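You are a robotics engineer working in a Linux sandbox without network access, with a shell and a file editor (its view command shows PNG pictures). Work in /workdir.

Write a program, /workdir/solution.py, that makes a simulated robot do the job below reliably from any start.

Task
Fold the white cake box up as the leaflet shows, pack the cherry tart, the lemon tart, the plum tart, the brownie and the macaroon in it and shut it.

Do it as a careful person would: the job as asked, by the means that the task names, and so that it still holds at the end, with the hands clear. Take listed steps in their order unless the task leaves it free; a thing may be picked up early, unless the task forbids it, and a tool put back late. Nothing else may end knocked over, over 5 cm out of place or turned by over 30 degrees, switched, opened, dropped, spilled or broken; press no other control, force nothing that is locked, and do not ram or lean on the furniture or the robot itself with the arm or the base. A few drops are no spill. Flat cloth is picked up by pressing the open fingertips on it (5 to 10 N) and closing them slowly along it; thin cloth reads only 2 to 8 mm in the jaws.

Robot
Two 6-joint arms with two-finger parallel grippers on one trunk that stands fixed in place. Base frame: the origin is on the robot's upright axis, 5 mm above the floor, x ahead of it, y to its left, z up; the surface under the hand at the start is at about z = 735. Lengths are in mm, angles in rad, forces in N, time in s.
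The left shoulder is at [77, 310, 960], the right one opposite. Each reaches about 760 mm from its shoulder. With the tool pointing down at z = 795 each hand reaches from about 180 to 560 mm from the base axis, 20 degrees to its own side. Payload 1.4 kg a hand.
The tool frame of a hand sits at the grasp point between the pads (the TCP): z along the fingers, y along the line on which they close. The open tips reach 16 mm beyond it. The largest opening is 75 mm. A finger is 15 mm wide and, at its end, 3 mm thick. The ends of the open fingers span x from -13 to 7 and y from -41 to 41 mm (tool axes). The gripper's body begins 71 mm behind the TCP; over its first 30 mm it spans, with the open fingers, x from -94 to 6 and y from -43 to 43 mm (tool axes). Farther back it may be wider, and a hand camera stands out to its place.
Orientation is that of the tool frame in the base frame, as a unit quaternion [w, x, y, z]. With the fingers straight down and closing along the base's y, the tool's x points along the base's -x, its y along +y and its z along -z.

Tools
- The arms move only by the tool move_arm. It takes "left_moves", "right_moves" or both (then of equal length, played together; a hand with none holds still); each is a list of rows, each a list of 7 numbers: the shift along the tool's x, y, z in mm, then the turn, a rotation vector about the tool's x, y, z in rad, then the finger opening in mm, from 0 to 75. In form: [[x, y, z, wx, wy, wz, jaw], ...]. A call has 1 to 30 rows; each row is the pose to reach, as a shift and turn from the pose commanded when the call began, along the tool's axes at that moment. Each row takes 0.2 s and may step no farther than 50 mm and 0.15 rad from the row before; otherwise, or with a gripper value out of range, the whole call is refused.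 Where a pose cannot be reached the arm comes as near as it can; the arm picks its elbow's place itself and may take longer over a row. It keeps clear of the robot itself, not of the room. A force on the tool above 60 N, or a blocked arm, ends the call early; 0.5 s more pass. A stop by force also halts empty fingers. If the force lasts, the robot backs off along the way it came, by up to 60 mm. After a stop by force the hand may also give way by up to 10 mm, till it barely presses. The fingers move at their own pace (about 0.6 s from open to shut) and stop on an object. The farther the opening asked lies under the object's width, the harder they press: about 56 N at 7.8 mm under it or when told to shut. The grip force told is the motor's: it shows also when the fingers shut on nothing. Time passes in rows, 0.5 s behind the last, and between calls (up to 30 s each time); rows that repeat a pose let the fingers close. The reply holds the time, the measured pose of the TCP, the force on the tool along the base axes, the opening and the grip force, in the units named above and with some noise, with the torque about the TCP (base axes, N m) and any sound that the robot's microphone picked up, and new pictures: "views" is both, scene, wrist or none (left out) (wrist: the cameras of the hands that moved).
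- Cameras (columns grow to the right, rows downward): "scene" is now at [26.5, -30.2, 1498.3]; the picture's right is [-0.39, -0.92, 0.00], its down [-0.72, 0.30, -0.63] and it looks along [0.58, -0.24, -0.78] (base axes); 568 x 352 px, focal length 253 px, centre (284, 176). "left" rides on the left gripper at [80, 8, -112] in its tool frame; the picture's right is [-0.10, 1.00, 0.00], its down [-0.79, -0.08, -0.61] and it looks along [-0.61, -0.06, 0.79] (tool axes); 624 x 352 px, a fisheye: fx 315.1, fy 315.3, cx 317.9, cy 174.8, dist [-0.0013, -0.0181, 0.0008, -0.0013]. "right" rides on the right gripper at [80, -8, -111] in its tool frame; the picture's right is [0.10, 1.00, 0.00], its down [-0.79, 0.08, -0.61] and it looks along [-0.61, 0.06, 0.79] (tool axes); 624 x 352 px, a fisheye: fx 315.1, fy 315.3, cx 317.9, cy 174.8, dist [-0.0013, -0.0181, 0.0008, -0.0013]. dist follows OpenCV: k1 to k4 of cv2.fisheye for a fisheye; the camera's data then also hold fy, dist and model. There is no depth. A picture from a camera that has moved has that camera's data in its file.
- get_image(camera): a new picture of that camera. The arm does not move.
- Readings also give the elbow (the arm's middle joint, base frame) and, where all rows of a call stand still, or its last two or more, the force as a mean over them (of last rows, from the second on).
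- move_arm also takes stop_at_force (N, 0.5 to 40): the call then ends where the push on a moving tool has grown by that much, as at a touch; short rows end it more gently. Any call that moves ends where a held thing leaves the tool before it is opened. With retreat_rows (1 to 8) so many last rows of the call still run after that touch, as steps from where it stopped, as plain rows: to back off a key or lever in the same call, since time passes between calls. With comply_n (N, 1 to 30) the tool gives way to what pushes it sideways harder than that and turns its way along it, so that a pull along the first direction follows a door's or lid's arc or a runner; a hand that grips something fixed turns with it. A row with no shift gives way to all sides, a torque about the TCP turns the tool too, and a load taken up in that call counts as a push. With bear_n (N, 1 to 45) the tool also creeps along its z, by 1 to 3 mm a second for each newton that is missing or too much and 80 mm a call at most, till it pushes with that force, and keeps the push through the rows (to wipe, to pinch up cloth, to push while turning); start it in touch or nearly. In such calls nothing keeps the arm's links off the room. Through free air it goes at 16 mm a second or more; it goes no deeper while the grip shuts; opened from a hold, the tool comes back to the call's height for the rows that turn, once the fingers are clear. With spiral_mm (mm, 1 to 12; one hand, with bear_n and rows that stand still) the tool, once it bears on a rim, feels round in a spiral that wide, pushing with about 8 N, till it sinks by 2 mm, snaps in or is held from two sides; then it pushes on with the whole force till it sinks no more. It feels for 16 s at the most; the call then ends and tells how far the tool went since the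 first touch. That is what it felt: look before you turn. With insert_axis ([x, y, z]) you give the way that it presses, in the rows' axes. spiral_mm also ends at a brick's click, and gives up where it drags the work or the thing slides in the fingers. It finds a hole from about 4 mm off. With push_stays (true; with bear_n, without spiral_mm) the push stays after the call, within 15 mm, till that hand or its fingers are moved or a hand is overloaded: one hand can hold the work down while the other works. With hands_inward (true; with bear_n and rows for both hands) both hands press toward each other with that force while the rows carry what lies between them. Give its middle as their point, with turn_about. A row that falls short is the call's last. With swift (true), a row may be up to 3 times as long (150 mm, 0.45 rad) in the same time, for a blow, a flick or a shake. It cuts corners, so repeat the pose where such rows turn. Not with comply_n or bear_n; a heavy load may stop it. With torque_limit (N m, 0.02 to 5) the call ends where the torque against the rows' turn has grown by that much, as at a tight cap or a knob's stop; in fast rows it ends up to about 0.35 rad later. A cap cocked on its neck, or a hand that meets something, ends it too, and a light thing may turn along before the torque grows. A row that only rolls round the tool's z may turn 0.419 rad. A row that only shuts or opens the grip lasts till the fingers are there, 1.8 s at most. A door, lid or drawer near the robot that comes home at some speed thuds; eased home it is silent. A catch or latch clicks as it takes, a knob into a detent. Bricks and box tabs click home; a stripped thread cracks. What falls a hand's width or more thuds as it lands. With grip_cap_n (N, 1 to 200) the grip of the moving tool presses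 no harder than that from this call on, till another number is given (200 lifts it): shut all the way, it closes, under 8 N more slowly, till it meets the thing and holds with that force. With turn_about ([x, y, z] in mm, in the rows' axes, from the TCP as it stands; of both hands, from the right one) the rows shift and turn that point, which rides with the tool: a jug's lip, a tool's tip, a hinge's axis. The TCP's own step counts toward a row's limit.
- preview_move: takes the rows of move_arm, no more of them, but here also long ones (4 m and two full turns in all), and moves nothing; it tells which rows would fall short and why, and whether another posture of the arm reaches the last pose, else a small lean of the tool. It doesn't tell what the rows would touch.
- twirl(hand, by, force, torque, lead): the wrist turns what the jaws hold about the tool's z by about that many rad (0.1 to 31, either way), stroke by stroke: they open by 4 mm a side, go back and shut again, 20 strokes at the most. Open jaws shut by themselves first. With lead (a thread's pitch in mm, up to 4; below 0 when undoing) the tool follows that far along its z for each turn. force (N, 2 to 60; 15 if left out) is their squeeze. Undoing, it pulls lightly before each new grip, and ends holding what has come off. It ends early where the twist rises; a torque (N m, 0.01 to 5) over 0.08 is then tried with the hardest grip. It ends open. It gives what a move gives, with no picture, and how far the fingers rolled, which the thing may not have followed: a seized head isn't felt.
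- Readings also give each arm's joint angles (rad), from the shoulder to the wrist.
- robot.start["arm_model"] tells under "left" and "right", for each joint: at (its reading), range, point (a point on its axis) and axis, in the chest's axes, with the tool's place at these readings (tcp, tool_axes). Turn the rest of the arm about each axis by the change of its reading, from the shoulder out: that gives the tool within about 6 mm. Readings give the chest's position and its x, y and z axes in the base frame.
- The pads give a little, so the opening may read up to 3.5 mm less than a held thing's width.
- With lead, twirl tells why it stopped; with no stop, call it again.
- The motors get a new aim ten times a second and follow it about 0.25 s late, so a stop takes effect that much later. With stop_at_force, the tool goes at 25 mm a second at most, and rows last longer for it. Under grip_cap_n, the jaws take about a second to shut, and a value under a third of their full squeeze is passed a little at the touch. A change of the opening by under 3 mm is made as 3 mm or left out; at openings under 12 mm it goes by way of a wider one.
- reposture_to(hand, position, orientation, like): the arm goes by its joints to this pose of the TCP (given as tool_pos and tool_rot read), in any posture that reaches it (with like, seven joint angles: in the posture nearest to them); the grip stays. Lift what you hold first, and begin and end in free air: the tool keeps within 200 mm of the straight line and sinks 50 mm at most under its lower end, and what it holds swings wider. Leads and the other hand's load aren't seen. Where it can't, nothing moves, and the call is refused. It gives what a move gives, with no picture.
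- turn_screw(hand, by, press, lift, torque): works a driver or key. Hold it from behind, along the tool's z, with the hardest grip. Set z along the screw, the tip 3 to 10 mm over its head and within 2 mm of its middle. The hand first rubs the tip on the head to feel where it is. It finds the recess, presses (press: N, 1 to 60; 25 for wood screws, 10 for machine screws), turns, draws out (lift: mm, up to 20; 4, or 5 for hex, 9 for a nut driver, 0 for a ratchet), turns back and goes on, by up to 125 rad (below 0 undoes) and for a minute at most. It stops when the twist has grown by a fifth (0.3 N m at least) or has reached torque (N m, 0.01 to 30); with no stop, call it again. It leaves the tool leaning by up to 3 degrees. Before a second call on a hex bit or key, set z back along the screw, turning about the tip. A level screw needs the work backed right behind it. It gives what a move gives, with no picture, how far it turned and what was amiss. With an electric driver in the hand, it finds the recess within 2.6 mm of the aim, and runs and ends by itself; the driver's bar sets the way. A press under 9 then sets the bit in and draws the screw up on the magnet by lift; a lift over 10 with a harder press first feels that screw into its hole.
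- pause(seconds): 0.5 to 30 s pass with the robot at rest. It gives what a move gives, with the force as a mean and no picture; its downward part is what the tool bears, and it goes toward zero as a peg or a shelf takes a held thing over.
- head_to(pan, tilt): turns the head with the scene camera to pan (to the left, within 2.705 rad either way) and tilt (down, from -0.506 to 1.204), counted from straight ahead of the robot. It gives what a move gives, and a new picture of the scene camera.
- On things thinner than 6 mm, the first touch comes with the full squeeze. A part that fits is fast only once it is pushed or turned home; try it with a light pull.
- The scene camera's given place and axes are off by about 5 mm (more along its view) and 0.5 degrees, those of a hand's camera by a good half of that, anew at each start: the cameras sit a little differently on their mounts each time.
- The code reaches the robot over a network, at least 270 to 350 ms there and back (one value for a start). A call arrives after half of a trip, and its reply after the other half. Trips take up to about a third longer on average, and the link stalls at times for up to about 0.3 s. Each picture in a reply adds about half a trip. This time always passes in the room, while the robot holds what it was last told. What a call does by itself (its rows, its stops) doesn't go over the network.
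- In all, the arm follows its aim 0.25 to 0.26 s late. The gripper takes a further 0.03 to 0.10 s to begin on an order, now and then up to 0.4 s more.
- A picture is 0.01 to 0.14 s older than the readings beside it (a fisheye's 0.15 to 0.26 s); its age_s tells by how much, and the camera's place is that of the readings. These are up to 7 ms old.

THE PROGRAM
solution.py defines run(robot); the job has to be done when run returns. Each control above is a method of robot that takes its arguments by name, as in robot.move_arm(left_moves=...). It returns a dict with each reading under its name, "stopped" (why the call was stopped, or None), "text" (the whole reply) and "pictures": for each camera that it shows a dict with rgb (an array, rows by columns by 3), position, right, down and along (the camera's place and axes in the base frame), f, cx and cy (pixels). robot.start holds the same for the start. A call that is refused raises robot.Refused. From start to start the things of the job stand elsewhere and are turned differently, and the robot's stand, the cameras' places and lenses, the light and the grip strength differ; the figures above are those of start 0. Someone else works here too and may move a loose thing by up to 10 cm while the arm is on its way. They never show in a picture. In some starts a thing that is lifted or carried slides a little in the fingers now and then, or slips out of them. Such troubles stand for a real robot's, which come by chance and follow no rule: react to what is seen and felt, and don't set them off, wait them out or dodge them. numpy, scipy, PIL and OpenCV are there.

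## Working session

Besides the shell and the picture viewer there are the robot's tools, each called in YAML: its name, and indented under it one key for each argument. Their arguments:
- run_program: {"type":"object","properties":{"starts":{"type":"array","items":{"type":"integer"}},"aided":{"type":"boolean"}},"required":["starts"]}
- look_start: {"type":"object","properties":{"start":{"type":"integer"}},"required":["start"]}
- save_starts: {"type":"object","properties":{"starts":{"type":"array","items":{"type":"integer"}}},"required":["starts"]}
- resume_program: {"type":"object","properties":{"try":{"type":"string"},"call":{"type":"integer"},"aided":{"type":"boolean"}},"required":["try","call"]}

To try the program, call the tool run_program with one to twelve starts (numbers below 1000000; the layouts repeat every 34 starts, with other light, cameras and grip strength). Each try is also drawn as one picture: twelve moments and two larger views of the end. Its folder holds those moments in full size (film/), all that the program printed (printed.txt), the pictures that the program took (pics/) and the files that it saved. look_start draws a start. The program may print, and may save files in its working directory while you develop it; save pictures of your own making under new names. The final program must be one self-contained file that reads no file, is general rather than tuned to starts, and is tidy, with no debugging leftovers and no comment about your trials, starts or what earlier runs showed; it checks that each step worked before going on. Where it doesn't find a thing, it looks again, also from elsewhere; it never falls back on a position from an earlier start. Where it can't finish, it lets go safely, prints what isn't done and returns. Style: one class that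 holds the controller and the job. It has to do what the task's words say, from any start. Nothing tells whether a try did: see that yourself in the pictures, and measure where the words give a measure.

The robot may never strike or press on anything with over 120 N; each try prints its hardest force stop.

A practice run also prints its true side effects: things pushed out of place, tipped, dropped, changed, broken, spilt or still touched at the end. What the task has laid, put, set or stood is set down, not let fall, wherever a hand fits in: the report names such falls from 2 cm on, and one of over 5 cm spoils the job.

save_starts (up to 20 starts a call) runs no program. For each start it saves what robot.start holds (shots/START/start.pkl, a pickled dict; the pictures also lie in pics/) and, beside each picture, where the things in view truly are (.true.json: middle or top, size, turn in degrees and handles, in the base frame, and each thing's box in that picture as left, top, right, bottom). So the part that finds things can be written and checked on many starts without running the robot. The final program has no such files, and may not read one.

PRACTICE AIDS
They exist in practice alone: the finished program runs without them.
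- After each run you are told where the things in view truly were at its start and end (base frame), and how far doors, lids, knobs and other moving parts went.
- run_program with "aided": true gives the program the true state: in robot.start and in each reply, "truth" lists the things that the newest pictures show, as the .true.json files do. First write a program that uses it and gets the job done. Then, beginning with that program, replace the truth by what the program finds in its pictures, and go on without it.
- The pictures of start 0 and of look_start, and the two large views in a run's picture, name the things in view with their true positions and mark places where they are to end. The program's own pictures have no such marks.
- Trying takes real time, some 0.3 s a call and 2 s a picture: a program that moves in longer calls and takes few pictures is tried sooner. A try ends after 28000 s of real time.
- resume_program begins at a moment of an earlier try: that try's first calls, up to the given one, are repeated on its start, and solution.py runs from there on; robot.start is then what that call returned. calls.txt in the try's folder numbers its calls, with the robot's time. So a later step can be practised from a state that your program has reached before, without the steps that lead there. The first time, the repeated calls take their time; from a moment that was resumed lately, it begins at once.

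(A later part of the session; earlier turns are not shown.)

run_program:
  starts: [20]
  aided: true

```text
start 20: the program ran to its end; ended at 39 s after 16 calls; force stops 0; side effects: none; picture: runs/013_start20/film.png
truly, at the start (base frame, mm): white cake box middle [417.0, -49.0, 747.0], turned -174.0 degrees; cherry tart middle [408.0, 350.0, 768.0], turned 107.0 degrees; white cake box inside top [418.0, -50.0, 749.0], turned -174.0 degrees; lemon tart middle [430.0, 273.0, 768.0], turned 144.0 degrees; plum tart middle [453.0, 196.0, 768.0], turned -179.0 degrees; brownie middle [346.0, 294.0, 770.0], turned 115.0 degrees; macaroon middle [372.0, 208.0, 770.0], turned 107.0 degrees; white cake box right front ear middle [290.0, 47.0, 747.0], turned to 0.0 degrees (shut 90.0, open 0.0); white cake box right side middle [301.0, -61.0, 747.0], turned to 0.0 degrees (shut 90.0, open 0.0); white cake box front wall middle [406.0, 58.0, 747.0], turned to -0.0 degrees (shut 90.0, open 0.0); white cake box wall top middle [404.0, 82.0, 747.0], turned to -0.0 degrees (shut 90.0, open 0.0); white cake box right back ear middle [312.0, -167.0, 747.0], turned to 0.0 degrees (shut 90.0, open 0.0); cooling board middle [395.0, 262.0, 752.0], turned -163.0 degrees; white cake box inner wall middle [401.0, 105.0, 747.0], turned to 0.0 degrees (shut 90.0, open 0.0); white cake box back wall middle [429.0, -155.0, 747.0], turned to -0.0 degrees (shut 90.0, open 0.0); white cake box left front ear middle [522.0, 72.0, 747.0], turned to 0.0 degrees (shut 90.0, open 0.0)
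truly, at the end (base frame, mm): white cake box middle [429.0, -49.0, 747.0], turned -175.0 degrees; cherry tart middle [408.0, 350.0, 768.0], turned 107.0 degrees; white cake box inside top [429.0, -51.0, 749.0], turned -175.0 degrees; lemon tart middle [430.0, 273.0, 768.0], turned 144.0 degrees; plum tart middle [453.0, 196.0, 768.0], turned -179.0 degrees; brownie middle [346.0, 294.0, 770.0], turned 115.0 degrees; macaroon middle [372.0, 208.0, 770.0], turned 107.0 degrees; white cake box right side middle [312.0, -59.0, 747.0], turned to 0.0 degrees (shut 90.0, open 0.0); white cake box right front ear middle [303.0, 49.0, 747.0], turned to 0.0 degrees (shut 90.0, open 0.0); white cake box right back ear middle [322.0, -165.0, 747.0], turned to 0.1 degrees (shut 90.0, open 0.0); white cake box front wall middle [420.0, 58.0, 747.0], turned to 0.2 degrees (shut 90.0, open 0.0); white cake box back wall middle [438.0, -156.0, 747.0], turned to 0.0 degrees (shut 90.0, open 0.0); white cake box wall top middle [418.0, 82.0, 747.0], turned to 0.0 degrees (shut 90.0, open 0.0); white cake box inner wall middle [416.0, 105.0, 747.0], turned to 0.0 degrees (shut 90.0, open 0.0); white cake box right lid wing middle [340.0, -269.0, 747.0], turned to 0.0 degrees (shut 90.0, open 0.0); white cake box left side middle [546.0, -39.0, 747.0], turned to 0.0 degrees (shut 90.0, open 0.0)
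truly, parts that move: white cake box right front ear turns from 90 (shut) to 0 (open) degrees: 0 at the start, 0 to 0 on the way, 0 at the end; white cake box right side turns from 90 (shut) to 0 (open) degrees: 0 at the start, 0 to 0 on the way, 0 at the end; white cake box front wall turns from 90 (shut) to 0 (open) degrees: -0 at the start, -0 to 0.2 on the way, 0.2 at the end; white cake box wall top turns from 90 (shut) to 0 (open) degrees: -0 at the start, -0 to -0 on the way, 0 at the end; white cake box right back ear turns from 90 (shut) to 0 (open) degrees: 0 at the start, 0 to 0.1 on the way, 0.1 at the end; white cake box inner wall turns from 90 (shut) to 0 (open) degrees: 0 at the start, 0 to 0 on the way, 0 at the end; white cake box back wall turns from 90 (shut) to 0 (open) degrees: -0 at the start, -0 to -0 on the way, 0 at the end; white cake box left front ear turns from 90 (shut) to 0 (open) degrees: 0 at the start, 0 to 0 on the way, 0 at the end
   fit [337.  340.5] box [417.  -49.  745.5] -174.0
True {'left': array([0., 0., 0.]), 'right': array([ 3.5, -1.5, -0.4])}
   fit [225.1 228.6] box [416.7 -48.9 745.5] -174.5
   fit [192.3 195. ] box [416.6 -48.9 745.6] -174.6
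TRY 40
   fit [173.5 174.5] box [413.2 -43.9 745.6] -174.6
  4 press: in [66.2  1.1  1.3] out [140.8   0.8  -1.2] w 74.6 g 0.1 F [ 8.1  2.9 23.8] [-6.5 47.8  5. ] 0.0
  5 squeeze: in [69.9  1.5  1.4] out [137.6   1.1  -1. ] w 67.7 g 11.9 F [ 8.1  1.  24.1] [-4.6 36.6  2. ] -0.0
  6 phi16: in [75.2  0.6  1.3] out [131.9   0.1   8. ] w 57.1 g 0.1 F [ 5.2  1.3 20.7] [ 3.2 44.9 -3. ] -0.0
  7 open: in [70.4  2.2  4.8] out [144.5   2.   15.4] w 74.9 g 0.0 F [-1.8 -2.9  1.7] [3.9 9.7 1. ] 0.0
  8 up: in [68.6  0.3 70.7] out [142.8   0.3  80.9] w 74.9 g 0.0 F [-3.3 -3.1 -0.2] [-0.  0. -2.] 0.0
TRY 60
   fit [164.2 166.2] box [418.9 -43.6 745.6] -175.1
 10 press: in [69.8  1.2 -3.5] out [144.4   1.1  -5.5] w 74.6 g 0.0 F [11.   2.5 33.9] [-13.8  49.4   6. ] 0.0
 11 squeeze: in [72.3  1.  -2.7] out [139.6   0.9  -4.7] w 67.3 g 14.1 F [ 9.9  1.1 32.2] [-19.2  45.8  11. ] 0.0
 12 phi16: in [76.  -0.6  0.1] out [132.1  -0.9   6.5] w 56.4 g 0.0 F [ 7.2 -0.5 28.3] [ 0.4 63.2  2. ] 0.0
 13 open: in [69.8  0.7  4.2] out [143.8   0.3  14. ] w 74.6 g 0.0 F [-1.3 -3.   2.2] [ 2.8  9.8 -6. ] 0.0
 14 up: in [68.1  1.4 72.3] out [142.    1.6  82.2] w 74.6 g 0.1 F [ 0.4 -0.2 -0.4] [ 2.1  0.8 -2. ] 0.0
 16 later: in [68.8 -0.6 72.4] out [142.7  -0.7  82.6] w 74.6 g 0.1 F [ 3.   2.4 -0.4] [-1.5  6.1  4. ] 0.0
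```

```bash
cd /workdir && cat > dev/exp.py <<'E'
def run(robot):
    s=Dev(robot)
    try: exp(s)
    except Exception as e:
        import traceback; traceback.print_exc(file=__import__('sys').stdout)
    s.save()
def mv(s,**k):
    try: return s.move(**k)
    except Trouble as e: print('   trouble',e)
def exp(s):
    s.truth_init()
    s.see(s.robot.start,only=['right'])
    r=s.move(right=[(s.at((0,180,90),0),75)],hold=2,views='wrist')
    if r['pictures']: print(s.find_fingertips('right',r['pictures']['right']),s.mount)
    s.see(r)
    r=s.move(right=[(s.at((100,-40,120),20),75)],hold=2,views='wrist'); s.see(r)
    def span(A,B,dz):
        A=np.array(A,float);B=np.array(B,float); m=(A+B)/2; d=B-A
        return s.at((112,-83.2-m[0],m[1]+dz),0,(0,np.degrees(np.arctan2(d[1],d[0]))))
    def tell(tag):
        w=s.reading['right_gripper_width']; M=inverse(s.box())@s.tool('right')
        a,b=sorted([apply(M,(0.5,k*w/2,16)) for k in(1,-1)],key=lambda p:-p[1])
        f=lambda p:np.array([-83.2-p[1],p[2]])
        print(f"{s.ncall:3d} {tag}: in",f(a),'out',f(b),f"w {w:.1f} g {s.reading['right_grasp_force']:.1f} F",s.box()[:3,:3].T@s.reading['right_ft_force'],np.array(s.box()[:3,:3].T@s.reading['right_moment'])*100,s.truth['fearR']['now'],s.tbox())
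    press=28; A=(-12,3); w=12+52+4
    for top in (18,32,46,70):
        print('TRY',top)
        r=s.move(right=[(span(A,(A[0]+w,0),45),w)],hold=2,views='wrist',grip=200); s.truth_angles(); s.loosen(20,4); s.see(r)
        p0=s.truth['fearR']['now']
        B=lambda phi:(52*np.cos(np.radians(phi)),max(1.5,52*np.sin(np.radians(phi))-(p0>4)*3))
        mv(s,right=[(span(A,B(p0),10),w),(span(A,B(p0),-press),w)],speed=50,views='wrist'); tell('press')
        mv(s,right=[(span(A,B(p0),-press),0)],hold=4,views='wrist',grip=6); tell('squeeze')
        for phi in np.linspace(p0,top,4)[1:]:
            mv(s,right=[(span(A,B(phi),-press),0)],speed=25,views='wrist'); tell(f'phi{phi:.0f}')
        mv(s,right=[(nudged(s.goal['right'],np.array([0,0,press,0,0,0.])),0),(nudged(s.goal['right'],np.array([0,0,press,0,0,0.])),75)],hold=3,views='wrist',grip=200); tell('open')
        mv(s,right=[(nudged(s.goal['right'],np.array([0,0,50,0,0,0.])),75)],hold=3,views='wrist'); tell('up')
    s.call('pause',seconds=15); mv(s,right=[(s.goal['right'],75)],views='wrist'); tell('later')
E
dev/mk.sh && python3 dev/fake.py 20 | tail -3
```

```text
 33 open: in [-17.5  -5.5] out [23.3 57.4] w 75.0 g 0.0 F [ 0.2  0.1 -0.4] [-0.3 -3.  -4. ] 0.0 box[417, -49, 747] y-174 t0
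 34 up: in [-17.5  44.5] out [ 23.3 107.4] w 75.0 g 0.0 F [ 0.2  0.1 -0.4] [-0.3 -3.  -4. ] 0.0 box[417, -49, 747] y-174 t0
 36 later: in [-17.5  44.5] out [ 23.3 107.4] w 75.0 g 0.0 F [ 0.2  0.1 -0.4] [-0.3 -3.  -4. ] 0.0 box[417, -49, 747] y-174 t0
```

run_program:
  starts: [20]
  aided: true

```text
start 20: the program ran to its end; ended at 95 s after 36 calls; force stops 0; side effects: none; picture: runs/014_start20/film.png
truly, at the start (base frame, mm): white cake box middle [417.0, -49.0, 747.0], turned -174.0 degrees; cherry tart middle [408.0, 350.0, 768.0], turned 107.0 degrees; white cake box inside top [418.0, -50.0, 749.0], turned -174.0 degrees; lemon tart middle [430.0, 273.0, 768.0], turned 144.0 degrees; plum tart middle [453.0, 196.0, 768.0], turned -179.0 degrees; brownie middle [346.0, 294.0, 770.0], turned 115.0 degrees; macaroon middle [372.0, 208.0, 770.0], turned 107.0 degrees; white cake box right front ear middle [290.0, 47.0, 747.0], turned to 0.0 degrees (shut 90.0, open 0.0); white cake box right side middle [301.0, -61.0, 747.0], turned to 0.0 degrees (shut 90.0, open 0.0); white cake box front wall middle [406.0, 58.0, 747.0], turned to -0.0 degrees (shut 90.0, open 0.0); white cake box wall top middle [404.0, 82.0, 747.0], turned to -0.0 degrees (shut 90.0, open 0.0); white cake box right back ear middle [312.0, -167.0, 747.0], turned to 0.0 degrees (shut 90.0, open 0.0); cooling board middle [395.0, 262.0, 752.0], turned -163.0 degrees; white cake box inner wall middle [401.0, 105.0, 747.0], turned to 0.0 degrees (shut 90.0, open 0.0); white cake box back wall middle [429.0, -155.0, 747.0], turned to -0.0 degrees (shut 90.0, open 0.0); white cake box left front ear middle [522.0, 72.0, 747.0], turned to 0.0 degrees (shut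 90.0, open 0.0)
truly, at the end (base frame, mm): white cake box middle [412.0, -42.0, 747.0], turned -180.0 degrees; cherry tart middle [411.0, 363.0, 768.0], turned 107.0 degrees; white cake box inside top [412.0, -43.0, 749.0], turned -180.0 degrees; lemon tart middle [434.0, 286.0, 768.0], turned 144.0 degrees; plum tart middle [456.0, 209.0, 768.0], turned -179.0 degrees; brownie middle [349.0, 306.0, 770.0], turned 115.0 degrees; macaroon middle [375.0, 220.0, 770.0], turned 107.0 degrees; white cake box right front ear middle [295.0, 67.0, 748.0], turned to 2.9 degrees (shut 90.0, open 0.0); white cake box right side middle [295.0, -42.0, 747.0], turned to 0.0 degrees (shut 90.0, open 0.0); white cake box front wall middle [412.0, 66.0, 747.0], turned to 0.0 degrees (shut 90.0, open 0.0); white cake box wall top middle [412.0, 90.0, 747.0], turned to -0.0 degrees (shut 90.0, open 0.0); white cake box inner wall middle [412.0, 113.0, 747.0], turned to -0.0 degrees (shut 90.0, open 0.0); white cake box right back ear middle [296.0, -149.0, 747.0], turned to 0.0 degrees (shut 90.0, open 0.0); white cake box back wall middle [413.0, -149.0, 747.0], turned to -0.0 degrees (shut 90.0, open 0.0); white cake box left front ear middle [529.0, 68.0, 747.0], turned to 0.0 degrees (shut 90.0, open 0.0); white cake box left side middle [529.0, -41.0, 747.0], turned to -0.0 degrees (shut 90.0, open 0.0)
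truly, parts that move: white cake box right front ear turns from 90 (shut) to 0 (open) degrees: 0 at the start, 0 to 9.8 on the way, 2.9 at the end; white cake box right side turns from 90 (shut) to 0 (open) degrees: 0 at the start, 0 to 0 on the way, 0 at the end; white cake box front wall turns from 90 (shut) to 0 (open) degrees: -0 at the start, -0 to -0 on the way, 0 at the end; white cake box wall top turns from 90 (shut) to 0 (open) degrees: -0 at the start, -0 to -0 on the way, -0 at the end; white cake box right back ear turns from 90 (shut) to 0 (open) degrees: 0 at the start, 0 to 0 on the way, 0 at the end; white cake box inner wall turns from 90 (shut) to 0 (open) degrees: 0 at the start, 0 to 0 on the way, -0 at the end; white cake box back wall turns from 90 (shut) to 0 (open) degrees: -0 at the start, -0 to -0 on the way, -0 at the end; white cake box left front ear turns from 90 (shut) to 0 (open) degrees: 0 at the start, 0 to 0 on the way, 0 at the end
 -3.5 -4. ] 9.8 box[416, -50, 747] y-175 t0
 15 phi21: in [-3.   3.6] out [43. 17.] w 47.9 g 0.2 F [-0.3  2.1 11.1] [ 35.3 -10.8  -1. ] 3.3 box[416, -48, 747] y-175 t0
 16 phi32: in [10.9  4.6] out [24.  10.9] w 14.5 g 0.0 F [1.4 4.8 7.9] [  2.  -13.2  -0. ] 3.3 box[415, -43, 747] y-176 t0
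 17 open: in [-11.1   5.7] out [56.5 38. ] w 74.9 g 0.0 F [ 1.7 -0.3  0.4] [-4.7  3.4 -2. ] 3.3 box[417, -47, 747] y-176 t0
 18 up: in [-18.6  49.1] out [50.1 79. ] w 74.9 g 0.1 F [0.4 0.5 0. ] [-0.3 -4.  -0. ] 3.3 box[417, -47, 747] y-176 t0
TRY 46
   fit [223.9 228.7] box [410.5 -42.4 745.5] -176.5
 20 press: in [-13.9   2.6] out [54.1  2.7] w 68.0 g 0.1 F [ 0.9  0.9 14. ] [55.1 -0.4 -0. ] 3.3 box[417, -47, 747] y-176 t0
 21 squeeze: in [-12.2   3. ] out [53.1  3. ] w 65.3 g 5.6 F [ 3.   3.6 12.2] [49.5 -9.1 -6. ] 3.3 box[417, -47, 747] y-176 t0
 22 phi18: in [-2.7  3.9] out [41.7 14. ] w 45.5 g 0.4 F [-1.3  1.8  9.3] [ 33.4 -11.1   4. ] 3.9 box[417, -44, 747] y-176 t0
 23 phi32: in [10.3  4.7] out [19.3  8.8] w 9.9 g 0.2 F [1.2 2.9 8.2] [18.6 -7.2 -7. ] 3.9 box[415, -40, 747] y-178 t0
 24 phi46: in [17.7  5.2] out [17.7  5.2] w 0.0 g 32.3 F [-2.4 -0.5  2.2] [ 6.6 -6.4 -2. ] 0.0 box[414, -40, 747] y-178 t0
 25 open: in [-8.2  5.8] out [50.6 52.1] w 74.9 g 0.1 F [-1.  -1.6  1.1] [ 0.7 -5.1  4. ] 3.2 box[415, -41, 747] y-178 t0
 26 up: in [-18.2  49.5] out [42.5 93.3] w 74.9 g 0.0 F [-1.1 -0.5 -0.1] [-2.2 -3.9  1. ] 3.2 box[415, -41, 747] y-178 t0
TRY 70
   fit [225.3 230.9] box [408.3 -36.6 745.5] -178.6
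 28 press: in [-14.    2.6] out [54.   2.6] w 68.0 g 0.3 F [ 2.5  4.  13.4] [48.1  1.8 -5. ] 3.2 box[415, -41, 747] y-178 t0
 29 squeeze: in [-11.8   3. ] out [53.2  3. ] w 65.0 g 5.0 F [ 1.7  2.4 10.8] [43.  -1.1 -1. ] 3.3 box[415, -41, 747] y-178 t0
 30 phi25: in [-1.1  4.2] out [41.1 19.3] w 44.9 g 0.1 F [-0.2  1.9 10.1] [ 35.8  -7.9 -14. ] 4.1 box[414, -40, 747] y-178 t0
 31 phi48: in [15.7  4.9] out [15.7  4.9] w 0.0 g 7.3 F [ 1.5 -0.2  4.7] [  6.7 -10.2  -4. ] -0.0 box[412, -37, 747] y179 t0
 32 phi70: in [5.5 4.4] out [5.5 4.4] w 0.0 g 7.4 F [0.5 0.2 4.1] [ 5.9 -4.1 -1. ] 2.9 box[412, -39, 747] y-180 t0
 33 open: in [-11.9   5.6] out [26.3 69.2] w 74.2 g 0.1 F [3.4 1.9 4.5] [-0.9  2.  -1. ] 2.9 box[412, -41, 747] y-180 t0
 34 up: in [-17.9  45.3] out [ 22.9 107.8] w 74.6 g 0.1 F [3.2 1.3 1.4] [-1.9  5.1 -6. ] 2.9 box[412, -42, 747] y-180 t0
 36 later: in [-17.   44.4] out [ 23.5 107.1] w 74.6 g 0.1 F [2.8 0.8 2.1] [-3.  -1.9  3. ] 2.9 box[412, -42, 747] y-180 t0
```

```bash
cd /workdir && head -24 $(ls -d runs/* | tail -1)/printed.txt
```

```text
   fit [337.  340.5] box [417.  -49.  745.5] -174.0
True {'left': array([0., 0., 0.]), 'right': array([ 3.5, -1.5, -0.4])}
   fit [224.6 227.1] box [416.7 -49.  745.5] -174.4
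   fit [301.5 303.3] box [416.6 -49.  745.5] -174.5
TRY 18
   fit [231.4 237. ] box [413.  -44.9 745.5] -174.5
  4 press: in [-13.1   2.8] out [54.9  1.3] w 68.0 g 0.1 F [ 1.2  1.4 13.4] [50.1 -1.8 -0. ] 0.0 box[417, -49, 747] y-174 t0
  5 squeeze: in [-11.1   3.1] out [51.9  1.7] w 63.0 g 5.1 F [ 3.   2.9 11.5] [44.8 -4.3 -5. ] 0.3 box[418, -49, 747] y-174 t0
  6 phi6: in [-10.5   3.4] out [52.5  6. ] w 63.0 g 4.2 F [-1.6 -2.7 10.8] [ 50.6 -16.9  -6. ] 4.6 box[418, -49, 747] y-174 t0
  7 phi12: in [0.4 3.8] out [38.   9.1] w 38.0 g 0.0 F [ 1.7  1.8 10.8] [ 33.6  -6.2 -14. ] 0.0 box[417, -46, 747] y-174 t0
  8 phi18: in [7.1 4. ] out [19.   6.5] w 12.2 g 0.8 F [-4.3  1.2 10.8] [24.3 -8.4 -2. ] 0.0 box[415, -44, 747] y-175 t0
  9 open: in [-7.3  5.6] out [65.1 23.5] w 74.6 g 0.1 F [-3.2 -3.8  1.8] [  9.  -10.9   4. ] 0.0 box[416, -50, 747] y-175 t0
 10 up: in [-19.3  49.7] out [53.7 65. ] w 74.6 g 0.0 F [ 0.4 -0.7 -0.7] [-2.3 -2.8  7. ] 0.0 box[416, -50, 747] y-175 t0
TRY 32
   fit [230.1 234.9] box [410.4 -45.7 745.5] -175.5
 12 press: in [-14.    2.6] out [53.7  1. ] w 67.7 g 0.6 F [ 2.   1.  12.7] [51. -2. -8.] 0.0 box[416, -50, 747] y-175 t0
 13 squeeze: in [-11.8   3.2] out [53.5  1.7] w 65.3 g 7.2 F [ 1.2  0.8 11. ] [ 39.3 -10.1  -8. ] 0.0 box[416, -50, 747] y-175 t0
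 14 phi11: in [-11.7   3.3] out [52.9 10.6] w 65.0 g 6.0 F [-2.  -1.7 11.9] [56.9 -3.5 -4. ] 9.8 box[416, -50, 747] y-175 t0
 15 phi21: in [-3.   3.6] out [43. 17.] w 47.9 g 0.2 F [-0.3  2.1 11.1] [ 35.3 -10.8  -1. ] 3.3 box[416, -48, 747] y-175 t0
 16 phi32: in [10.9  4.6] out [24.  10.9] w 14.5 g 0.0 F [1.4 4.8 7.9] [  2.  -13.2  -0. ] 3.3 box[415, -43, 747] y-176 t0
 17 open: in [-11.1   5.7] out [56.5 38. ] w 74.9 g 0.0 F [ 1.7 -0.3  0.4] [-4.7  3.4 -2. ] 3.3 box[417, -47, 747] y-176 t0
 18 up: in [-18.6  49.1] out [50.1 79. ] w 74.9 g 0.1 F [0.4 0.5 0. ] [-0.3 -4.  -0. ] 3.3 box[417, -47, 747] y-176 t0
TRY 46
   fit [223.9 228.7] box [410.5 -42.4 745.5] -176.5
```

```bash
cd /workdir && cat > dev/exp.py <<'E'
def run(robot):
    s=Dev(robot)
    try: exp(s)
    except Exception as e:
        import traceback; traceback.print_exc(file=__import__('sys').stdout)
    s.save()
def mv(s,**k):
    try: return s.move(**k)
    except Trouble as e: print('   trouble',e)
def exp(s):
    s.truth_init()
    s.see(s.robot.start,only=['right'])
    r=s.move(right=[(s.at((0,180,90),0),75)],hold=2,views='wrist')
    if r['pictures']: print(s.find_fingertips('right',r['pictures']['right']),s.mount)
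    s.see(r)
    r=s.move(right=[(s.at((30,40,90),90),75)],hold=2,views='wrist'); s.see(r)
    r=s.move(right=[(s.at((30,40,10),90),75),(s.at((30,40,-12),90),75,50),(s.at((110,40,-12),90),75,50),(s.at((105,40,40),90),75,80)],hold=2,views='wrist'); print(s.tbox())
    b=s.truth['white cake box']; s.x[:2]=b['centre'][:2]; s.loosen(2,1); s.x[5]=np.radians(b['yaw']); s.see(r)
    def span(A,B,dz,v=50):
        A=np.array(A,float);B=np.array(B,float); m=(A+B)/2; d=B-A
        return s.at((m[0],v,m[1]+dz),90,(-np.degrees(np.arctan2(d[1],d[0])),0))
    def tell(tag):
        w=s.reading['right_gripper_width']; M=inverse(s.box())@s.tool('right')
        a,b=sorted([apply(M,(0.5,k*w/2,16)) for k in(1,-1)],key=lambda p:p[0])
        print(f"{s.ncall:3d} {tag}: in",a[::2],'out',b[::2],f"w {w:.1f} g {s.reading['right_grasp_force']:.1f} F",s.box()[:3,:3].T@s.reading['right_ft_force'],round((s.box()[:3,:3].T@s.reading['right_moment'])[1],2),s.truth['sideR']['now'],s.tbox())
    A=np.array((96.5-20,3)); press=30
    def B(phi,deep=12):
        E=np.array([96.5+41*np.cos(np.radians(phi)),41*np.sin(np.radians(phi))]); d=E-A; L=np.linalg.norm(d); al=np.arctan2(d[1],d[0])-np.arcsin(deep/L)
        return A+np.sqrt(L*L-deep*deep)*np.array([np.cos(al),np.sin(al)])
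    for top in (30,60,100):
        print('TRY',top)
        r=s.move(right=[(span(A,B(0),45),66)],hold=2,views='wrist',grip=200); s.truth_angles(); s.loosen(20,4); s.see(r)
        p0=s.truth['sideR']['now']
        mv(s,right=[(span(A,B(p0),15),66),(span(A,B(p0),-press),66)],speed=50,views='wrist'); tell('press')
        mv(s,right=[(span(A,B(p0),-press),0)],hold=4,views='wrist',grip=7); tell('squeeze')
        for phi in np.linspace(p0,top,5)[1:]:
            mv(s,right=[(span(A,B(phi),-press),0)],speed=25,views='wrist'); tell(f'phi{phi:.0f}')
        mv(s,right=[(nudged(s.goal['right'],np.array([0,0,press-5,0,0,0.])),75)],hold=3,views='wrist',grip=200); tell('open')
        mv(s,right=[(nudged(s.goal['right'],np.array([0,0,50,0,0,0.])),75)],hold=3,views='wrist'); tell('up')
    s.call('pause',seconds=15); mv(s,right=[(s.goal['right'],75)],views='wrist'); tell('later')
E
dev/mk.sh && python3 dev/fake.py 20 | tail -3
```

```text
   trouble the right arm cannot reach a pose
 28 up: in [ 64.1 -10.1] out [125.2  33.3] w 75.0 g 0.0 F [ 0.2  0.1 -0.4] -0.03 0.0 box[417, -49, 747] y-174 t0
 30 later: in [ 64.1 -10.1] out [125.2  33.3] w 75.0 g 0.0 F [ 0.2  0.1 -0.4] -0.03 0.0 box[417, -49, 747] y-174 t0
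```

run_program:
  starts: [20]
  aided: true

```text
start 20: the program ran to its end; ended at 88 s after 31 calls; force stops 0; side effects: none; picture: runs/015_start20/film.png
truly, at the start (base frame, mm): white cake box middle [417.0, -49.0, 747.0], turned -174.0 degrees; cherry tart middle [408.0, 350.0, 768.0], turned 107.0 degrees; white cake box inside top [418.0, -50.0, 749.0], turned -174.0 degrees; lemon tart middle [430.0, 273.0, 768.0], turned 144.0 degrees; plum tart middle [453.0, 196.0, 768.0], turned -179.0 degrees; brownie middle [346.0, 294.0, 770.0], turned 115.0 degrees; macaroon middle [372.0, 208.0, 770.0], turned 107.0 degrees; white cake box right front ear middle [290.0, 47.0, 747.0], turned to 0.0 degrees (shut 90.0, open 0.0); white cake box right side middle [301.0, -61.0, 747.0], turned to 0.0 degrees (shut 90.0, open 0.0); white cake box front wall middle [406.0, 58.0, 747.0], turned to -0.0 degrees (shut 90.0, open 0.0); white cake box wall top middle [404.0, 82.0, 747.0], turned to -0.0 degrees (shut 90.0, open 0.0); white cake box right back ear middle [312.0, -167.0, 747.0], turned to 0.0 degrees (shut 90.0, open 0.0); cooling board middle [395.0, 262.0, 752.0], turned -163.0 degrees; white cake box inner wall middle [401.0, 105.0, 747.0], turned to 0.0 degrees (shut 90.0, open 0.0); white cake box back wall middle [429.0, -155.0, 747.0], turned to -0.0 degrees (shut 90.0, open 0.0); white cake box left front ear middle [522.0, 72.0, 747.0], turned to 0.0 degrees (shut 90.0, open 0.0)
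truly, at the end (base frame, mm): white cake box middle [382.0, -48.0, 747.0], turned -173.0 degrees; cherry tart middle [408.0, 350.0, 768.0], turned 107.0 degrees; white cake box inside top [382.0, -50.0, 749.0], turned -173.0 degrees; lemon tart middle [430.0, 273.0, 768.0], turned 144.0 degrees; plum tart middle [453.0, 196.0, 768.0], turned -179.0 degrees; brownie middle [346.0, 294.0, 770.0], turned 115.0 degrees; macaroon middle [372.0, 208.0, 770.0], turned 107.0 degrees; white cake box right side middle [266.0, -62.0, 747.0], turned to 0.0 degrees (shut 90.0, open 0.0); white cake box right back ear middle [279.0, -168.0, 747.0], turned to 0.1 degrees (shut 90.0, open 0.0); white cake box back wall middle [395.0, -154.0, 747.0], turned to -0.0 degrees (shut 90.0, open 0.0); white cake box right front ear middle [253.0, 46.0, 747.0], turned to 0.0 degrees (shut 90.0, open 0.0); white cake box right lid wing middle [301.0, -272.0, 747.0], turned to 0.0 degrees (shut 90.0, open 0.0); white cake box front wall middle [369.0, 59.0, 747.0], turned to 0.0 degrees (shut 90.0, open 0.0); white cake box lid middle [408.0, -256.0, 747.0], turned to 0.0 degrees (shut 90.0, open 0.0); white cake box wall top middle [366.0, 82.0, 747.0], turned to 0.0 degrees (shut 90.0, open 0.0); white cake box left side middle [498.0, -33.0, 747.0], turned to 0.0 degrees (shut 90.0, open 0.0)
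truly, parts that move: white cake box right front ear turns from 90 (shut) to 0 (open) degrees: 0 at the start, 0 to 0 on the way, 0 at the end; white cake box right side turns from 90 (shut) to 0 (open) degrees: 0 at the start, 0 to 10.6 on the way, 0 at the end; white cake box front wall turns from 90 (shut) to 0 (open) degrees: -0 at the start, -0 to 0.1 on the way, 0 at the end; white cake box wall top turns from 90 (shut) to 0 (open) degrees: -0 at the start, -0 to -0 on the way, 0 at the end; white cake box right back ear turns from 90 (shut) to 0 (open) degrees: 0 at the start, 0 to 0.1 on the way, 0.1 at the end; white cake box inner wall turns from 90 (shut) to 0 (open) degrees: 0 at the start, 0 to 0 on the way, 0 at the end; white cake box back wall turns from 90 (shut) to 0 (open) degrees: -0 at the start, -0 to -0 on the way, -0 at the end; white cake box left front ear turns from 90 (shut) to 0 (open) degrees: 0 at the start, 0 to 0 on the way, 0 at the end
63.   1.5] out [126.7  -1.5] w 63.7 g 3.0 F [ 7.9 -0.1 21. ] 0.67 10.6 box[389, -46, 747] y-172 t0
 10 phi30: in [63.1  1.7] out [127.1   4.7] w 64.0 g 4.3 F [ 6.8  0.1 19. ] 0.64 8.8 box[389, -46, 747] y-172 t0
 11 open: in [62.2  3.6] out [136.9   9.2] w 74.9 g 0.1 F [-2.  -1.8  4.4] 0.2 -0.0 box[389, -46, 747] y-172 t0
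 12 up: in [67.2 48.1] out [141.7  55.2] w 74.9 g 0.1 F [-1.1 -1.1 -0.6] 0.02 0.0 box[389, -46, 747] y-172 t0
TRY 60
   fit [182.8 208.4] box [385.8 -41.  745.6] -173.2
 14 press: in [74.3  0.7] out [138.4 -17.9] w 66.7 g 4.3 F [14.1  0.1 30. ] 0.29 0.0 box[391, -46, 747] y-172 t0
 15 squeeze: in [73.7  1.3] out [137.7 -17.7] w 66.7 g 5.4 F [14.8 -0.1 27. ] 0.67 0.0 box[391, -46, 747] y-172 t0
 16 phi15: in [73.4  1.3] out [137.5  -5.5] w 64.4 g 3.9 F [10.6 -0.3 24. ] 0.77 0.0 box[391, -46, 747] y-172 t0
 17 phi30: in [75.7  1.7] out [112.2   3.9] w 36.6 g 0.1 F [ 3.4 -1.7 20.5] 0.27 0.0 box[390, -46, 747] y-172 t0
 18 phi45: in [82.9  2.3] out [84.8  2.7] w 2.0 g 0.1 F [ 0.4  1.8 10.7] -0.02 0.0 box[385, -46, 747] y-173 t0
 19 phi60: in [84.3  2.7] out [84.3  2.7] w 0.0 g 1.5 F [0.4 0.5 8.8] 0.07 0.0 box[385, -46, 747] y-173 t0
 20 open: in [82.5  4.4] out [147.6  40.2] w 74.2 g 0.2 F [ 2.  -0.2  4. ] 0.05 0.0 box[385, -46, 747] y-173 t0
 21 up: in [66.3 41.7] out [133.8  74. ] w 74.9 g 0.0 F [-0.9 -0.3 -0.8] 0.03 0.0 box[385, -46, 747] y-173 t0
TRY 100
   fit [167.4 176.9] box [381.6 -41.9 745.6] -173.5
 23 press: in [70.5  0.8] out [134.1 -19.2] w 66.7 g 3.8 F [12.6  0.2 28.3] 0.29 0.0 box[390, -46, 747] y-173 t0
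 24 squeeze: in [70.1  1.1] out [133.7 -18.9] w 66.7 g 5.2 F [11.3 -0.4 25.6] 0.39 0.0 box[390, -46, 747] y-173 t0
 25 phi25: in [70.7  1.5] out [132.6   2.1] w 62.0 g 6.2 F [ 6.7 -0.9 19.5] 0.64 5.3 box[390, -46, 747] y-173 t0
 26 phi50: in [74.7  2. ] out [110.6  13.2] w 37.6 g 0.1 F [ 0.7  0.4 12.9] 0.13 0.0 box[388, -46, 747] y-173 t0
 27 phi75: in [91.4  3.7] out [91.4  3.7] w 0.0 g 0.1 F [2.2 1.8 8.2] -0.02 0.0 box[379, -47, 747] y-173 t0
   trouble the right arm cannot reach a pose
 27 phi100: in [91.4  3.7] out [91.4  3.7] w 0.0 g 0.1 F [2.2 1.8 8.2] -0.02 0.0 box[379, -47, 747] y-173 t0
 28 open: in [86.3  5. ] out [143.2  53.3] w 74.6 g 0.1 F [-0.3 -0.5  3.8] -0.04 0.0 box[381, -48, 747] y-173 t0
 29 up: in [65.1 39.8] out [125.9  83.5] w 74.9 g 0.1 F [-2.2 -0.4 -0.2] 0.01 0.0 box[382, -48, 747] y-173 t0
 31 later: in [65.9 38.6] out [126.8  82.2] w 74.9 g 0.2 F [-3.9 -2.2 -1.1] -0.08 0.0 box[382, -48, 747] y-173 t0
```

```bash
cd /workdir && head -20 $(ls -d runs/* | tail -1)/printed.txt
```

```text
   fit [337.  340.5] box [417.  -49.  745.5] -174.0
True {'left': array([0., 0., 0.]), 'right': array([ 3.5, -1.5, -0.4])}
   fit [226.1 227.7] box [416.7 -48.9 745.5] -174.4
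   fit [161.9 164.9] box [416.7 -48.9 745.5] -174.5
box[377, -47, 747] y-172 t0
   fit [142.6 151.5] box [375.2 -46.  745.6] -172.9
TRY 30
   fit [173.5 193. ] box [374.2 -42.5 745.6] -173.0
  5 press: in [63.9  1.4] out [126.7 -19.8] w 66.3 g 2.6 F [ 9.9  1.6 25.6] 0.43 0.0 box[388, -46, 747] y-172 t0
  6 squeeze: in [64.1  1.5] out [126.6 -19.8] w 66.0 g 6.2 F [11.1  2.3 24.1] 0.51 0.0 box[388, -46, 747] y-172 t0
  7 phi8: in [63.8  1.6] out [126.5 -13.2] w 64.4 g 3.8 F [ 9.   0.  24.3] 0.46 0.0 box[388, -46, 747] y-172 t0
  8 phi15: in [63.3  1.6] out [126.3  -7.3] w 63.7 g 4.0 F [ 8.3 -1.1 22.1] 0.57 4.2 box[388, -46, 747] y-172 t0
  9 phi22: in [63.   1.5] out [126.7  -1.5] w 63.7 g 3.0 F [ 7.9 -0.1 21. ] 0.67 10.6 box[389, -46, 747] y-172 t0
 10 phi30: in [63.1  1.7] out [127.1   4.7] w 64.0 g 4.3 F [ 6.8  0.1 19. ] 0.64 8.8 box[389, -46, 747] y-172 t0
 11 open: in [62.2  3.6] out [136.9   9.2] w 74.9 g 0.1 F [-2.  -1.8  4.4] 0.2 -0.0 box[389, -46, 747] y-172 t0
 12 up: in [67.2 48.1] out [141.7  55.2] w 74.9 g 0.1 F [-1.1 -1.1 -0.6] 0.02 0.0 box[389, -46, 747] y-172 t0
TRY 60
   fit [182.8 208.4] box [385.8 -41.  745.6] -173.2
 14 press: in [74.3  0.7] out [138.4 -17.9] w 66.7 g 4.3 F [14.1  0.1 30. ] 0.29 0.0 box[391, -46, 747] y-172 t0
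 15 squeeze: in [73.7  1.3] out [137.7 -17.7] w 66.7 g 5.4 F [14.8 -0.1 27. ] 0.67 0.0 box[391, -46, 747] y-172 t0
```

```bash
cd /workdir && rm -f /tmp/*.png; python3 - <<'E'
import sys; sys.path.insert(0,'dev')
from lib import *
import pickle,json
from PIL import Image
ims=[]
for n in (0,):
    st=pickle.load(open(f'shots/{n}/start.pkl','rb'))
    T=[t for c in('scene','left','right') for t in json.load(open(f'shots/{n}/pics/000_{c}.true.json'))['things']]
    b=[t for t in T if t['name']=='white cake box'][0]; print(b)
    B=pose(about(UP,b['yaw']),np.array(b['centre'])-[0,0,1.5])
    for c in('scene','right'):
        p=st['pictures'][c]
        U,V=np.meshgrid(np.arange(-200,250,1.),np.arange(-250,380,1.),indexing='ij')
        P=apply(B,np.stack([U,V,U*0],-1)); C=pose(np.transpose([p['right'],p['down'],p['along']]),p['position'])
        im=sample(p['rgb'],project(p,apply(inverse(C),P))).copy()
        for k,v in PANELS.items():
            q=np.array(v[3]); cv2.polylines(im,[np.c_[q[:,1]+250,q[:,0]+200].astype(np.int32)],True,(255,0,255),1)
        ims.append(im)
Image.fromarray(np.hstack(ims)).save('/tmp/a.png')
E
```

```text
{'name': 'white cake box', 'centre': [455.0, -252.0, 736.0], 'size': [193.0, 173.0, 3.0], 'yaw': 179.0, 'tilt': 0, 'foot_top_z': [735.0, 738.0], 'box': [266, 181, 328, 241]}
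```

View /tmp/a.png

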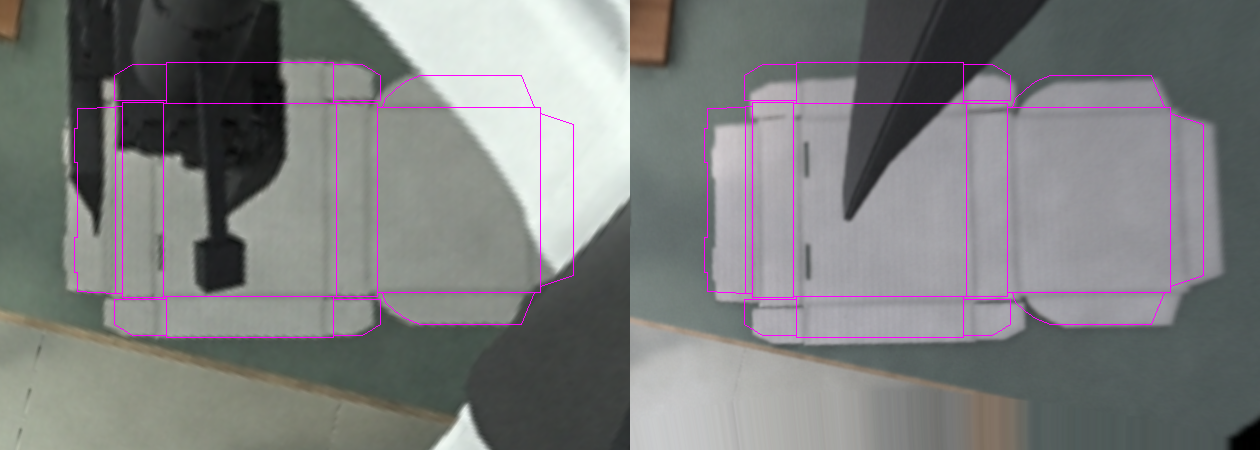

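```bash
cd /workdir && cat > dev/exp.py <<'E'
def run(robot):
    s=Dev(robot)
    try: exp(s)
    except Exception as e:
        import traceback; traceback.print_exc(file=__import__('sys').stdout)
    s.save()
def mv(s,**k):
    try: return s.move(**k)
    except Trouble as e: print('   trouble',e)
def exp(s):
    s.truth_init()
    s.see(s.robot.start,only=['right'])
    r=s.move(right=[(s.at((0,180,90),0),75)],hold=2,views='wrist')
    if r['pictures']: s.find_fingertips('right',r['pictures']['right'])
    s.see(r)
    r=s.move(right=[(s.at((100,60,120),60),75)],hold=2,views='wrist'); s.see(r)
    def span(A,B,dz,v=20):
        A=np.array(A,float);B=np.array(B,float); m=(A+B)/2; d=B-A
        return s.at((m[0],v,m[1]+dz),90,(-np.degrees(np.arctan2(d[1],d[0])),0))
    def tell(tag):
        w=s.reading['right_gripper_width']; M=inverse(s.box())@s.tool('right')
        a,b=sorted([apply(M,(0.5,k*w/2,16)) for k in(1,-1)],key=lambda p:p[0])
        print(f"{s.ncall:3d} {tag}: in",a[::2],'out',b[::2],f"w {w:.1f} g {s.reading['right_grasp_force']:.1f} F",(s.box()[:3,:3].T@s.reading['right_ft_force'])[::2],round((s.box()[:3,:3].T@s.reading['right_moment'])[1],2),s.truth['sideR']['now'])
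    for a,caps,press,pre in ((12,(8,9,10,11,12,13,14,15,16,17),55,1.),(12,(12,14,16,18,20,22,24,26,28),70,1.),(28,(0,),55,1.)):
        print('TRY',a,caps,press,pre)
        A=(96.5-a,3); w=a+41+4
        r=s.move(right=[(span(A,(A[0]+w,0),25),w)],hold=2,views='wrist',grip=200); s.truth_angles(); s.loosen(20,4); s.see(r)
        mv(s,right=[(span(A,(A[0]+w,0),10),w),(span(A,(A[0]+w,pre),-press),w)],speed=60,views='wrist'); tell('press')
        if caps[0]: mv(s,right=[(span(A,(137.5,pre),-press),0)],hold=3,views='wrist',grip=caps[0])
        else: mv(s,right=[(span(A,(137.5,pre),-press),w-8)],hold=3,views='wrist')
        tell('squeeze')
        for i,phi in enumerate((8,12,16,20,25,32,45,60)):
            t=np.radians(phi)
            if caps[0]: mv(s,right=[(span(A,(96.5+41*np.cos(t),41*np.sin(t)),-press),0)],speed=25,views='wrist',grip=caps[i+1])
            else: mv(s,right=[(s.goal['right'],w-8-3.1*(i+1)),(span((A[0]+3*(i+1),3),(96.5+41*np.cos(t),41*np.sin(t)),-press),None)],speed=25,views='wrist')
            tell(f'phi{phi}')
            if s.truth['sideR']['now']<phi/4: break
        mv(s,right=[(nudged(s.goal['right'],np.array([0,0,press-3,0,0,0.])),None),(nudged(s.goal['right'],np.array([0,0,press,0,0,0.])),75)],hold=3,grip=200)
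        mv(s,right=[(nudged(s.goal['right'],np.array([0,0,70,0,0,0.])),75)],hold=3,views='wrist'); tell('up')
        if s.truth['sideR']['now']>5: break
E
dev/mk.sh && python3 dev/fake.py 20 | tail -3
```

```text
 17 squeeze: in [ 70.4 -52. ] out [135.4 -53.9] w 65.0 g 0.0 F [ 0.2 -0.4] -0.03 0.0
 18 phi8: in [ 73.4 -51.9] out [135.2 -49.4] w 61.9 g 0.0 F [ 0.2 -0.4] -0.03 0.0
 20 up: in [66.8 72.8] out [141.8  75.9] w 75.0 g 0.0 F [ 0.2 -0.4] -0.03 0.0
```

run_program:
  starts: [20]
  aided: true

```text
start 20: the program ran to its end; ended at 63 s after 31 calls; force stops 0; side effects: none; picture: runs/016_start20/film.png
truly, at the start (base frame, mm): white cake box middle [417.0, -49.0, 747.0], turned -174.0 degrees; cherry tart middle [408.0, 350.0, 768.0], turned 107.0 degrees; white cake box inside top [418.0, -50.0, 749.0], turned -174.0 degrees; lemon tart middle [430.0, 273.0, 768.0], turned 144.0 degrees; plum tart middle [453.0, 196.0, 768.0], turned -179.0 degrees; brownie middle [346.0, 294.0, 770.0], turned 115.0 degrees; macaroon middle [372.0, 208.0, 770.0], turned 107.0 degrees; white cake box right front ear middle [290.0, 47.0, 747.0], turned to 0.0 degrees (shut 90.0, open 0.0); white cake box right side middle [301.0, -61.0, 747.0], turned to 0.0 degrees (shut 90.0, open 0.0); white cake box front wall middle [406.0, 58.0, 747.0], turned to -0.0 degrees (shut 90.0, open 0.0); white cake box wall top middle [404.0, 82.0, 747.0], turned to -0.0 degrees (shut 90.0, open 0.0); white cake box right back ear middle [312.0, -167.0, 747.0], turned to 0.0 degrees (shut 90.0, open 0.0); cooling board middle [395.0, 262.0, 752.0], turned -163.0 degrees; white cake box inner wall middle [401.0, 105.0, 747.0], turned to 0.0 degrees (shut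 90.0, open 0.0); white cake box back wall middle [429.0, -155.0, 747.0], turned to -0.0 degrees (shut 90.0, open 0.0); white cake box left front ear middle [522.0, 72.0, 747.0], turned to 0.0 degrees (shut 90.0, open 0.0)
truly, at the end (base frame, mm): white cake box middle [433.0, -49.0, 747.0], turned -174.0 degrees; cherry tart middle [408.0, 350.0, 768.0], turned 107.0 degrees; white cake box inside top [433.0, -51.0, 749.0], turned -174.0 degrees; lemon tart middle [430.0, 273.0, 768.0], turned 144.0 degrees; plum tart middle [453.0, 196.0, 768.0], turned -179.0 degrees; brownie middle [346.0, 294.0, 770.0], turned 115.0 degrees; macaroon middle [372.0, 208.0, 770.0], turned 107.0 degrees; white cake box right side middle [316.0, -61.0, 750.0], turned to 6.7 degrees (shut 90.0, open 0.0); white cake box right back ear middle [327.0, -167.0, 749.0], turned to 0.0 degrees (shut 90.0, open 0.0); white cake box right front ear middle [305.0, 47.0, 750.0], turned to 0.0 degrees (shut 90.0, open 0.0); white cake box back wall middle [444.0, -156.0, 747.0], turned to -0.0 degrees (shut 90.0, open 0.0); white cake box front wall middle [422.0, 58.0, 747.0], turned to 0.0 degrees (shut 90.0, open 0.0); white cake box wall top middle [419.0, 81.0, 747.0], turned to -0.0 degrees (shut 90.0, open 0.0); white cake box right lid wing middle [347.0, -271.0, 747.0], turned to 0.0 degrees (shut 90.0, open 0.0); white cake box inner wall middle [417.0, 105.0, 747.0], turned to -0.0 degrees (shut 90.0, open 0.0); white cake box lid middle [454.0, -257.0, 747.0], turned to -0.0 degrees (shut 90.0, open 0.0)
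truly, parts that move: white cake box right front ear turns from 90 (shut) to 0 (open) degrees: 0 at the start, 0 to 0 on the way, 0 at the end; white cake box right side turns from 90 (shut) to 0 (open) degrees: 0 at the start, 0 to 23.6 on the way, 6.7 at the end; white cake box front wall turns from 90 (shut) to 0 (open) degrees: -0 at the start, -0 to 0.1 on the way, 0 at the end; white cake box wall top turns from 90 (shut) to 0 (open) degrees: -0 at the start, -0 to -0 on the way, -0 at the end; white cake box right back ear turns from 90 (shut) to 0 (open) degrees: 0 at the start, 0 to 0 on the way, 0 at the end; white cake box inner wall turns from 90 (shut) to 0 (open) degrees: 0 at the start, 0 to 0 on the way, -0 at the end; white cake box back wall turns from 90 (shut) to 0 (open) degrees: -0 at the start, -0 to 0.1 on the way, -0 at the end; white cake box left front ear turns from 90 (shut) to 0 (open) degrees: 0 at the start, 0 to 0 on the way, 0 at the end
   fit [337.  340.5] box [417.  -49.  745.5] -174.0
   fit [226.1 227.7] box [416.7 -48.9 745.5] -174.4
   fit [193.2 196.9] box [416.6 -48.9 745.6] -174.6
TRY 12 (8, 9, 10, 11, 12, 13, 14, 15, 16, 17) 55 1.0
   fit [174. 176.] box [413.3 -43.7 745.6] -174.6
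  4 press: in [85.3 -2.8] out [142.4  -4.7] w 57.1 g 0.1 F [ 9.5 34.3] 0.23 0.0
  5 squeeze: in [86.3 -2.7] out [139.3  -4.7] w 53.1 g 12.0 F [ 7.6 33. ] 0.04 -0.0
  6 phi8: in [85.2 -0.8] out [138.    1.1] w 52.8 g 10.7 F [10.4 30.2] 0.76 5.9
  7 phi12: in [84.7  0.5] out [137.3   5. ] w 52.8 g 9.4 F [ 8.5 30.6] 0.72 9.8
  8 phi16: in [84.5  0.3] out [136.4   8.1] w 52.5 g 7.9 F [ 7.1 28. ] 0.81 14.5
  9 phi20: in [86.3  0.6] out [113.9   5.7] w 28.1 g 0.1 F [-0.6 26.9] 0.06 0.1
 11 up: in [74.3 69.5] out [147.5  85.4] w 74.9 g 0.1 F [-2.1 -0.1] -0.0 0.1
TRY 12 (12, 14, 16, 18, 20, 22, 24, 26, 28) 70 1.0
   fit [167.3 170.3] box [413.  -45.4 745.6] -174.7
 13 press: in [87.2 -3.5] out [143.9  -5.7] w 56.8 g 0.0 F [12.3 43.8] 0.29 0.1
 14 squeeze: in [89.5 -4. ] out [139.6  -5.8] w 50.2 g 7.5 F [ 8.6 42.1] -0.2 0.1
 15 phi8: in [88.4 -3.6] out [137.2  -1.7] w 48.8 g 10.4 F [11.4 37.3] 0.72 5.8
 16 phi12: in [88.2 -3.4] out [136.8   1.3] w 48.8 g 15.1 F [ 8.7 36. ] 0.85 9.7
 17 phi16: in [88.6 -3.5] out [136.5   4.2] w 48.5 g 15.4 F [ 6.5 34.3] 0.65 13.9
 18 phi20: in [89.3 -3.3] out [126.7   4.9] w 38.3 g 0.0 F [ 5.6 32. ] 0.43 1.9
 20 up: in [73.4 69.3] out [146.5  85.4] w 74.9 g 0.1 F [ 2.6 -1.3] 0.01 1.9
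TRY 28 (0,) 55 1.0
   fit [157. 161.] box [417.9 -44.1 745.6] -174.8
 22 press: in [70.7 -3.3] out [145.6  -5.1] w 74.9 g 0.0 F [10.1 33.2] 0.17 1.9
 23 squeeze: in [70.6 -1.2] out [135.6  -3.4] w 65.0 g 0.9 F [ 6.2 32.1] -0.4 1.9
 24 phi8: in [70.6 -0.4] out [133.3   0.1] w 62.7 g 2.9 F [11.2 30.2] 0.88 5.3
 25 phi12: in [70.6 -0.1] out [132.9   3.3] w 62.4 g 19.4 F [ 8.5 28.4] 0.72 9.4
 26 phi16: in [75.9  0. ] out [129.6   6.1] w 54.1 g 8.6 F [ 6.8 27.7] 0.76 13.4
 27 phi20: in [75.9 -0. ] out [128.9   9.3] w 53.8 g 6.5 F [ 6.2 26.3] 0.72 18.3
 28 phi25: in [78.1  0.2] out [128.   12.9] w 51.5 g 8.5 F [ 3.5 23.6] 0.67 23.6
 29 phi32: in [82.   0.5] out [124.2  17.7] w 45.5 g 0.1 F [ 0.6 21.7] 0.31 6.7
 31 up: in [74.8 65.7] out [143.9  94.6] w 74.9 g 0.1 F [-2.  -0.4] -0.04 6.7
```

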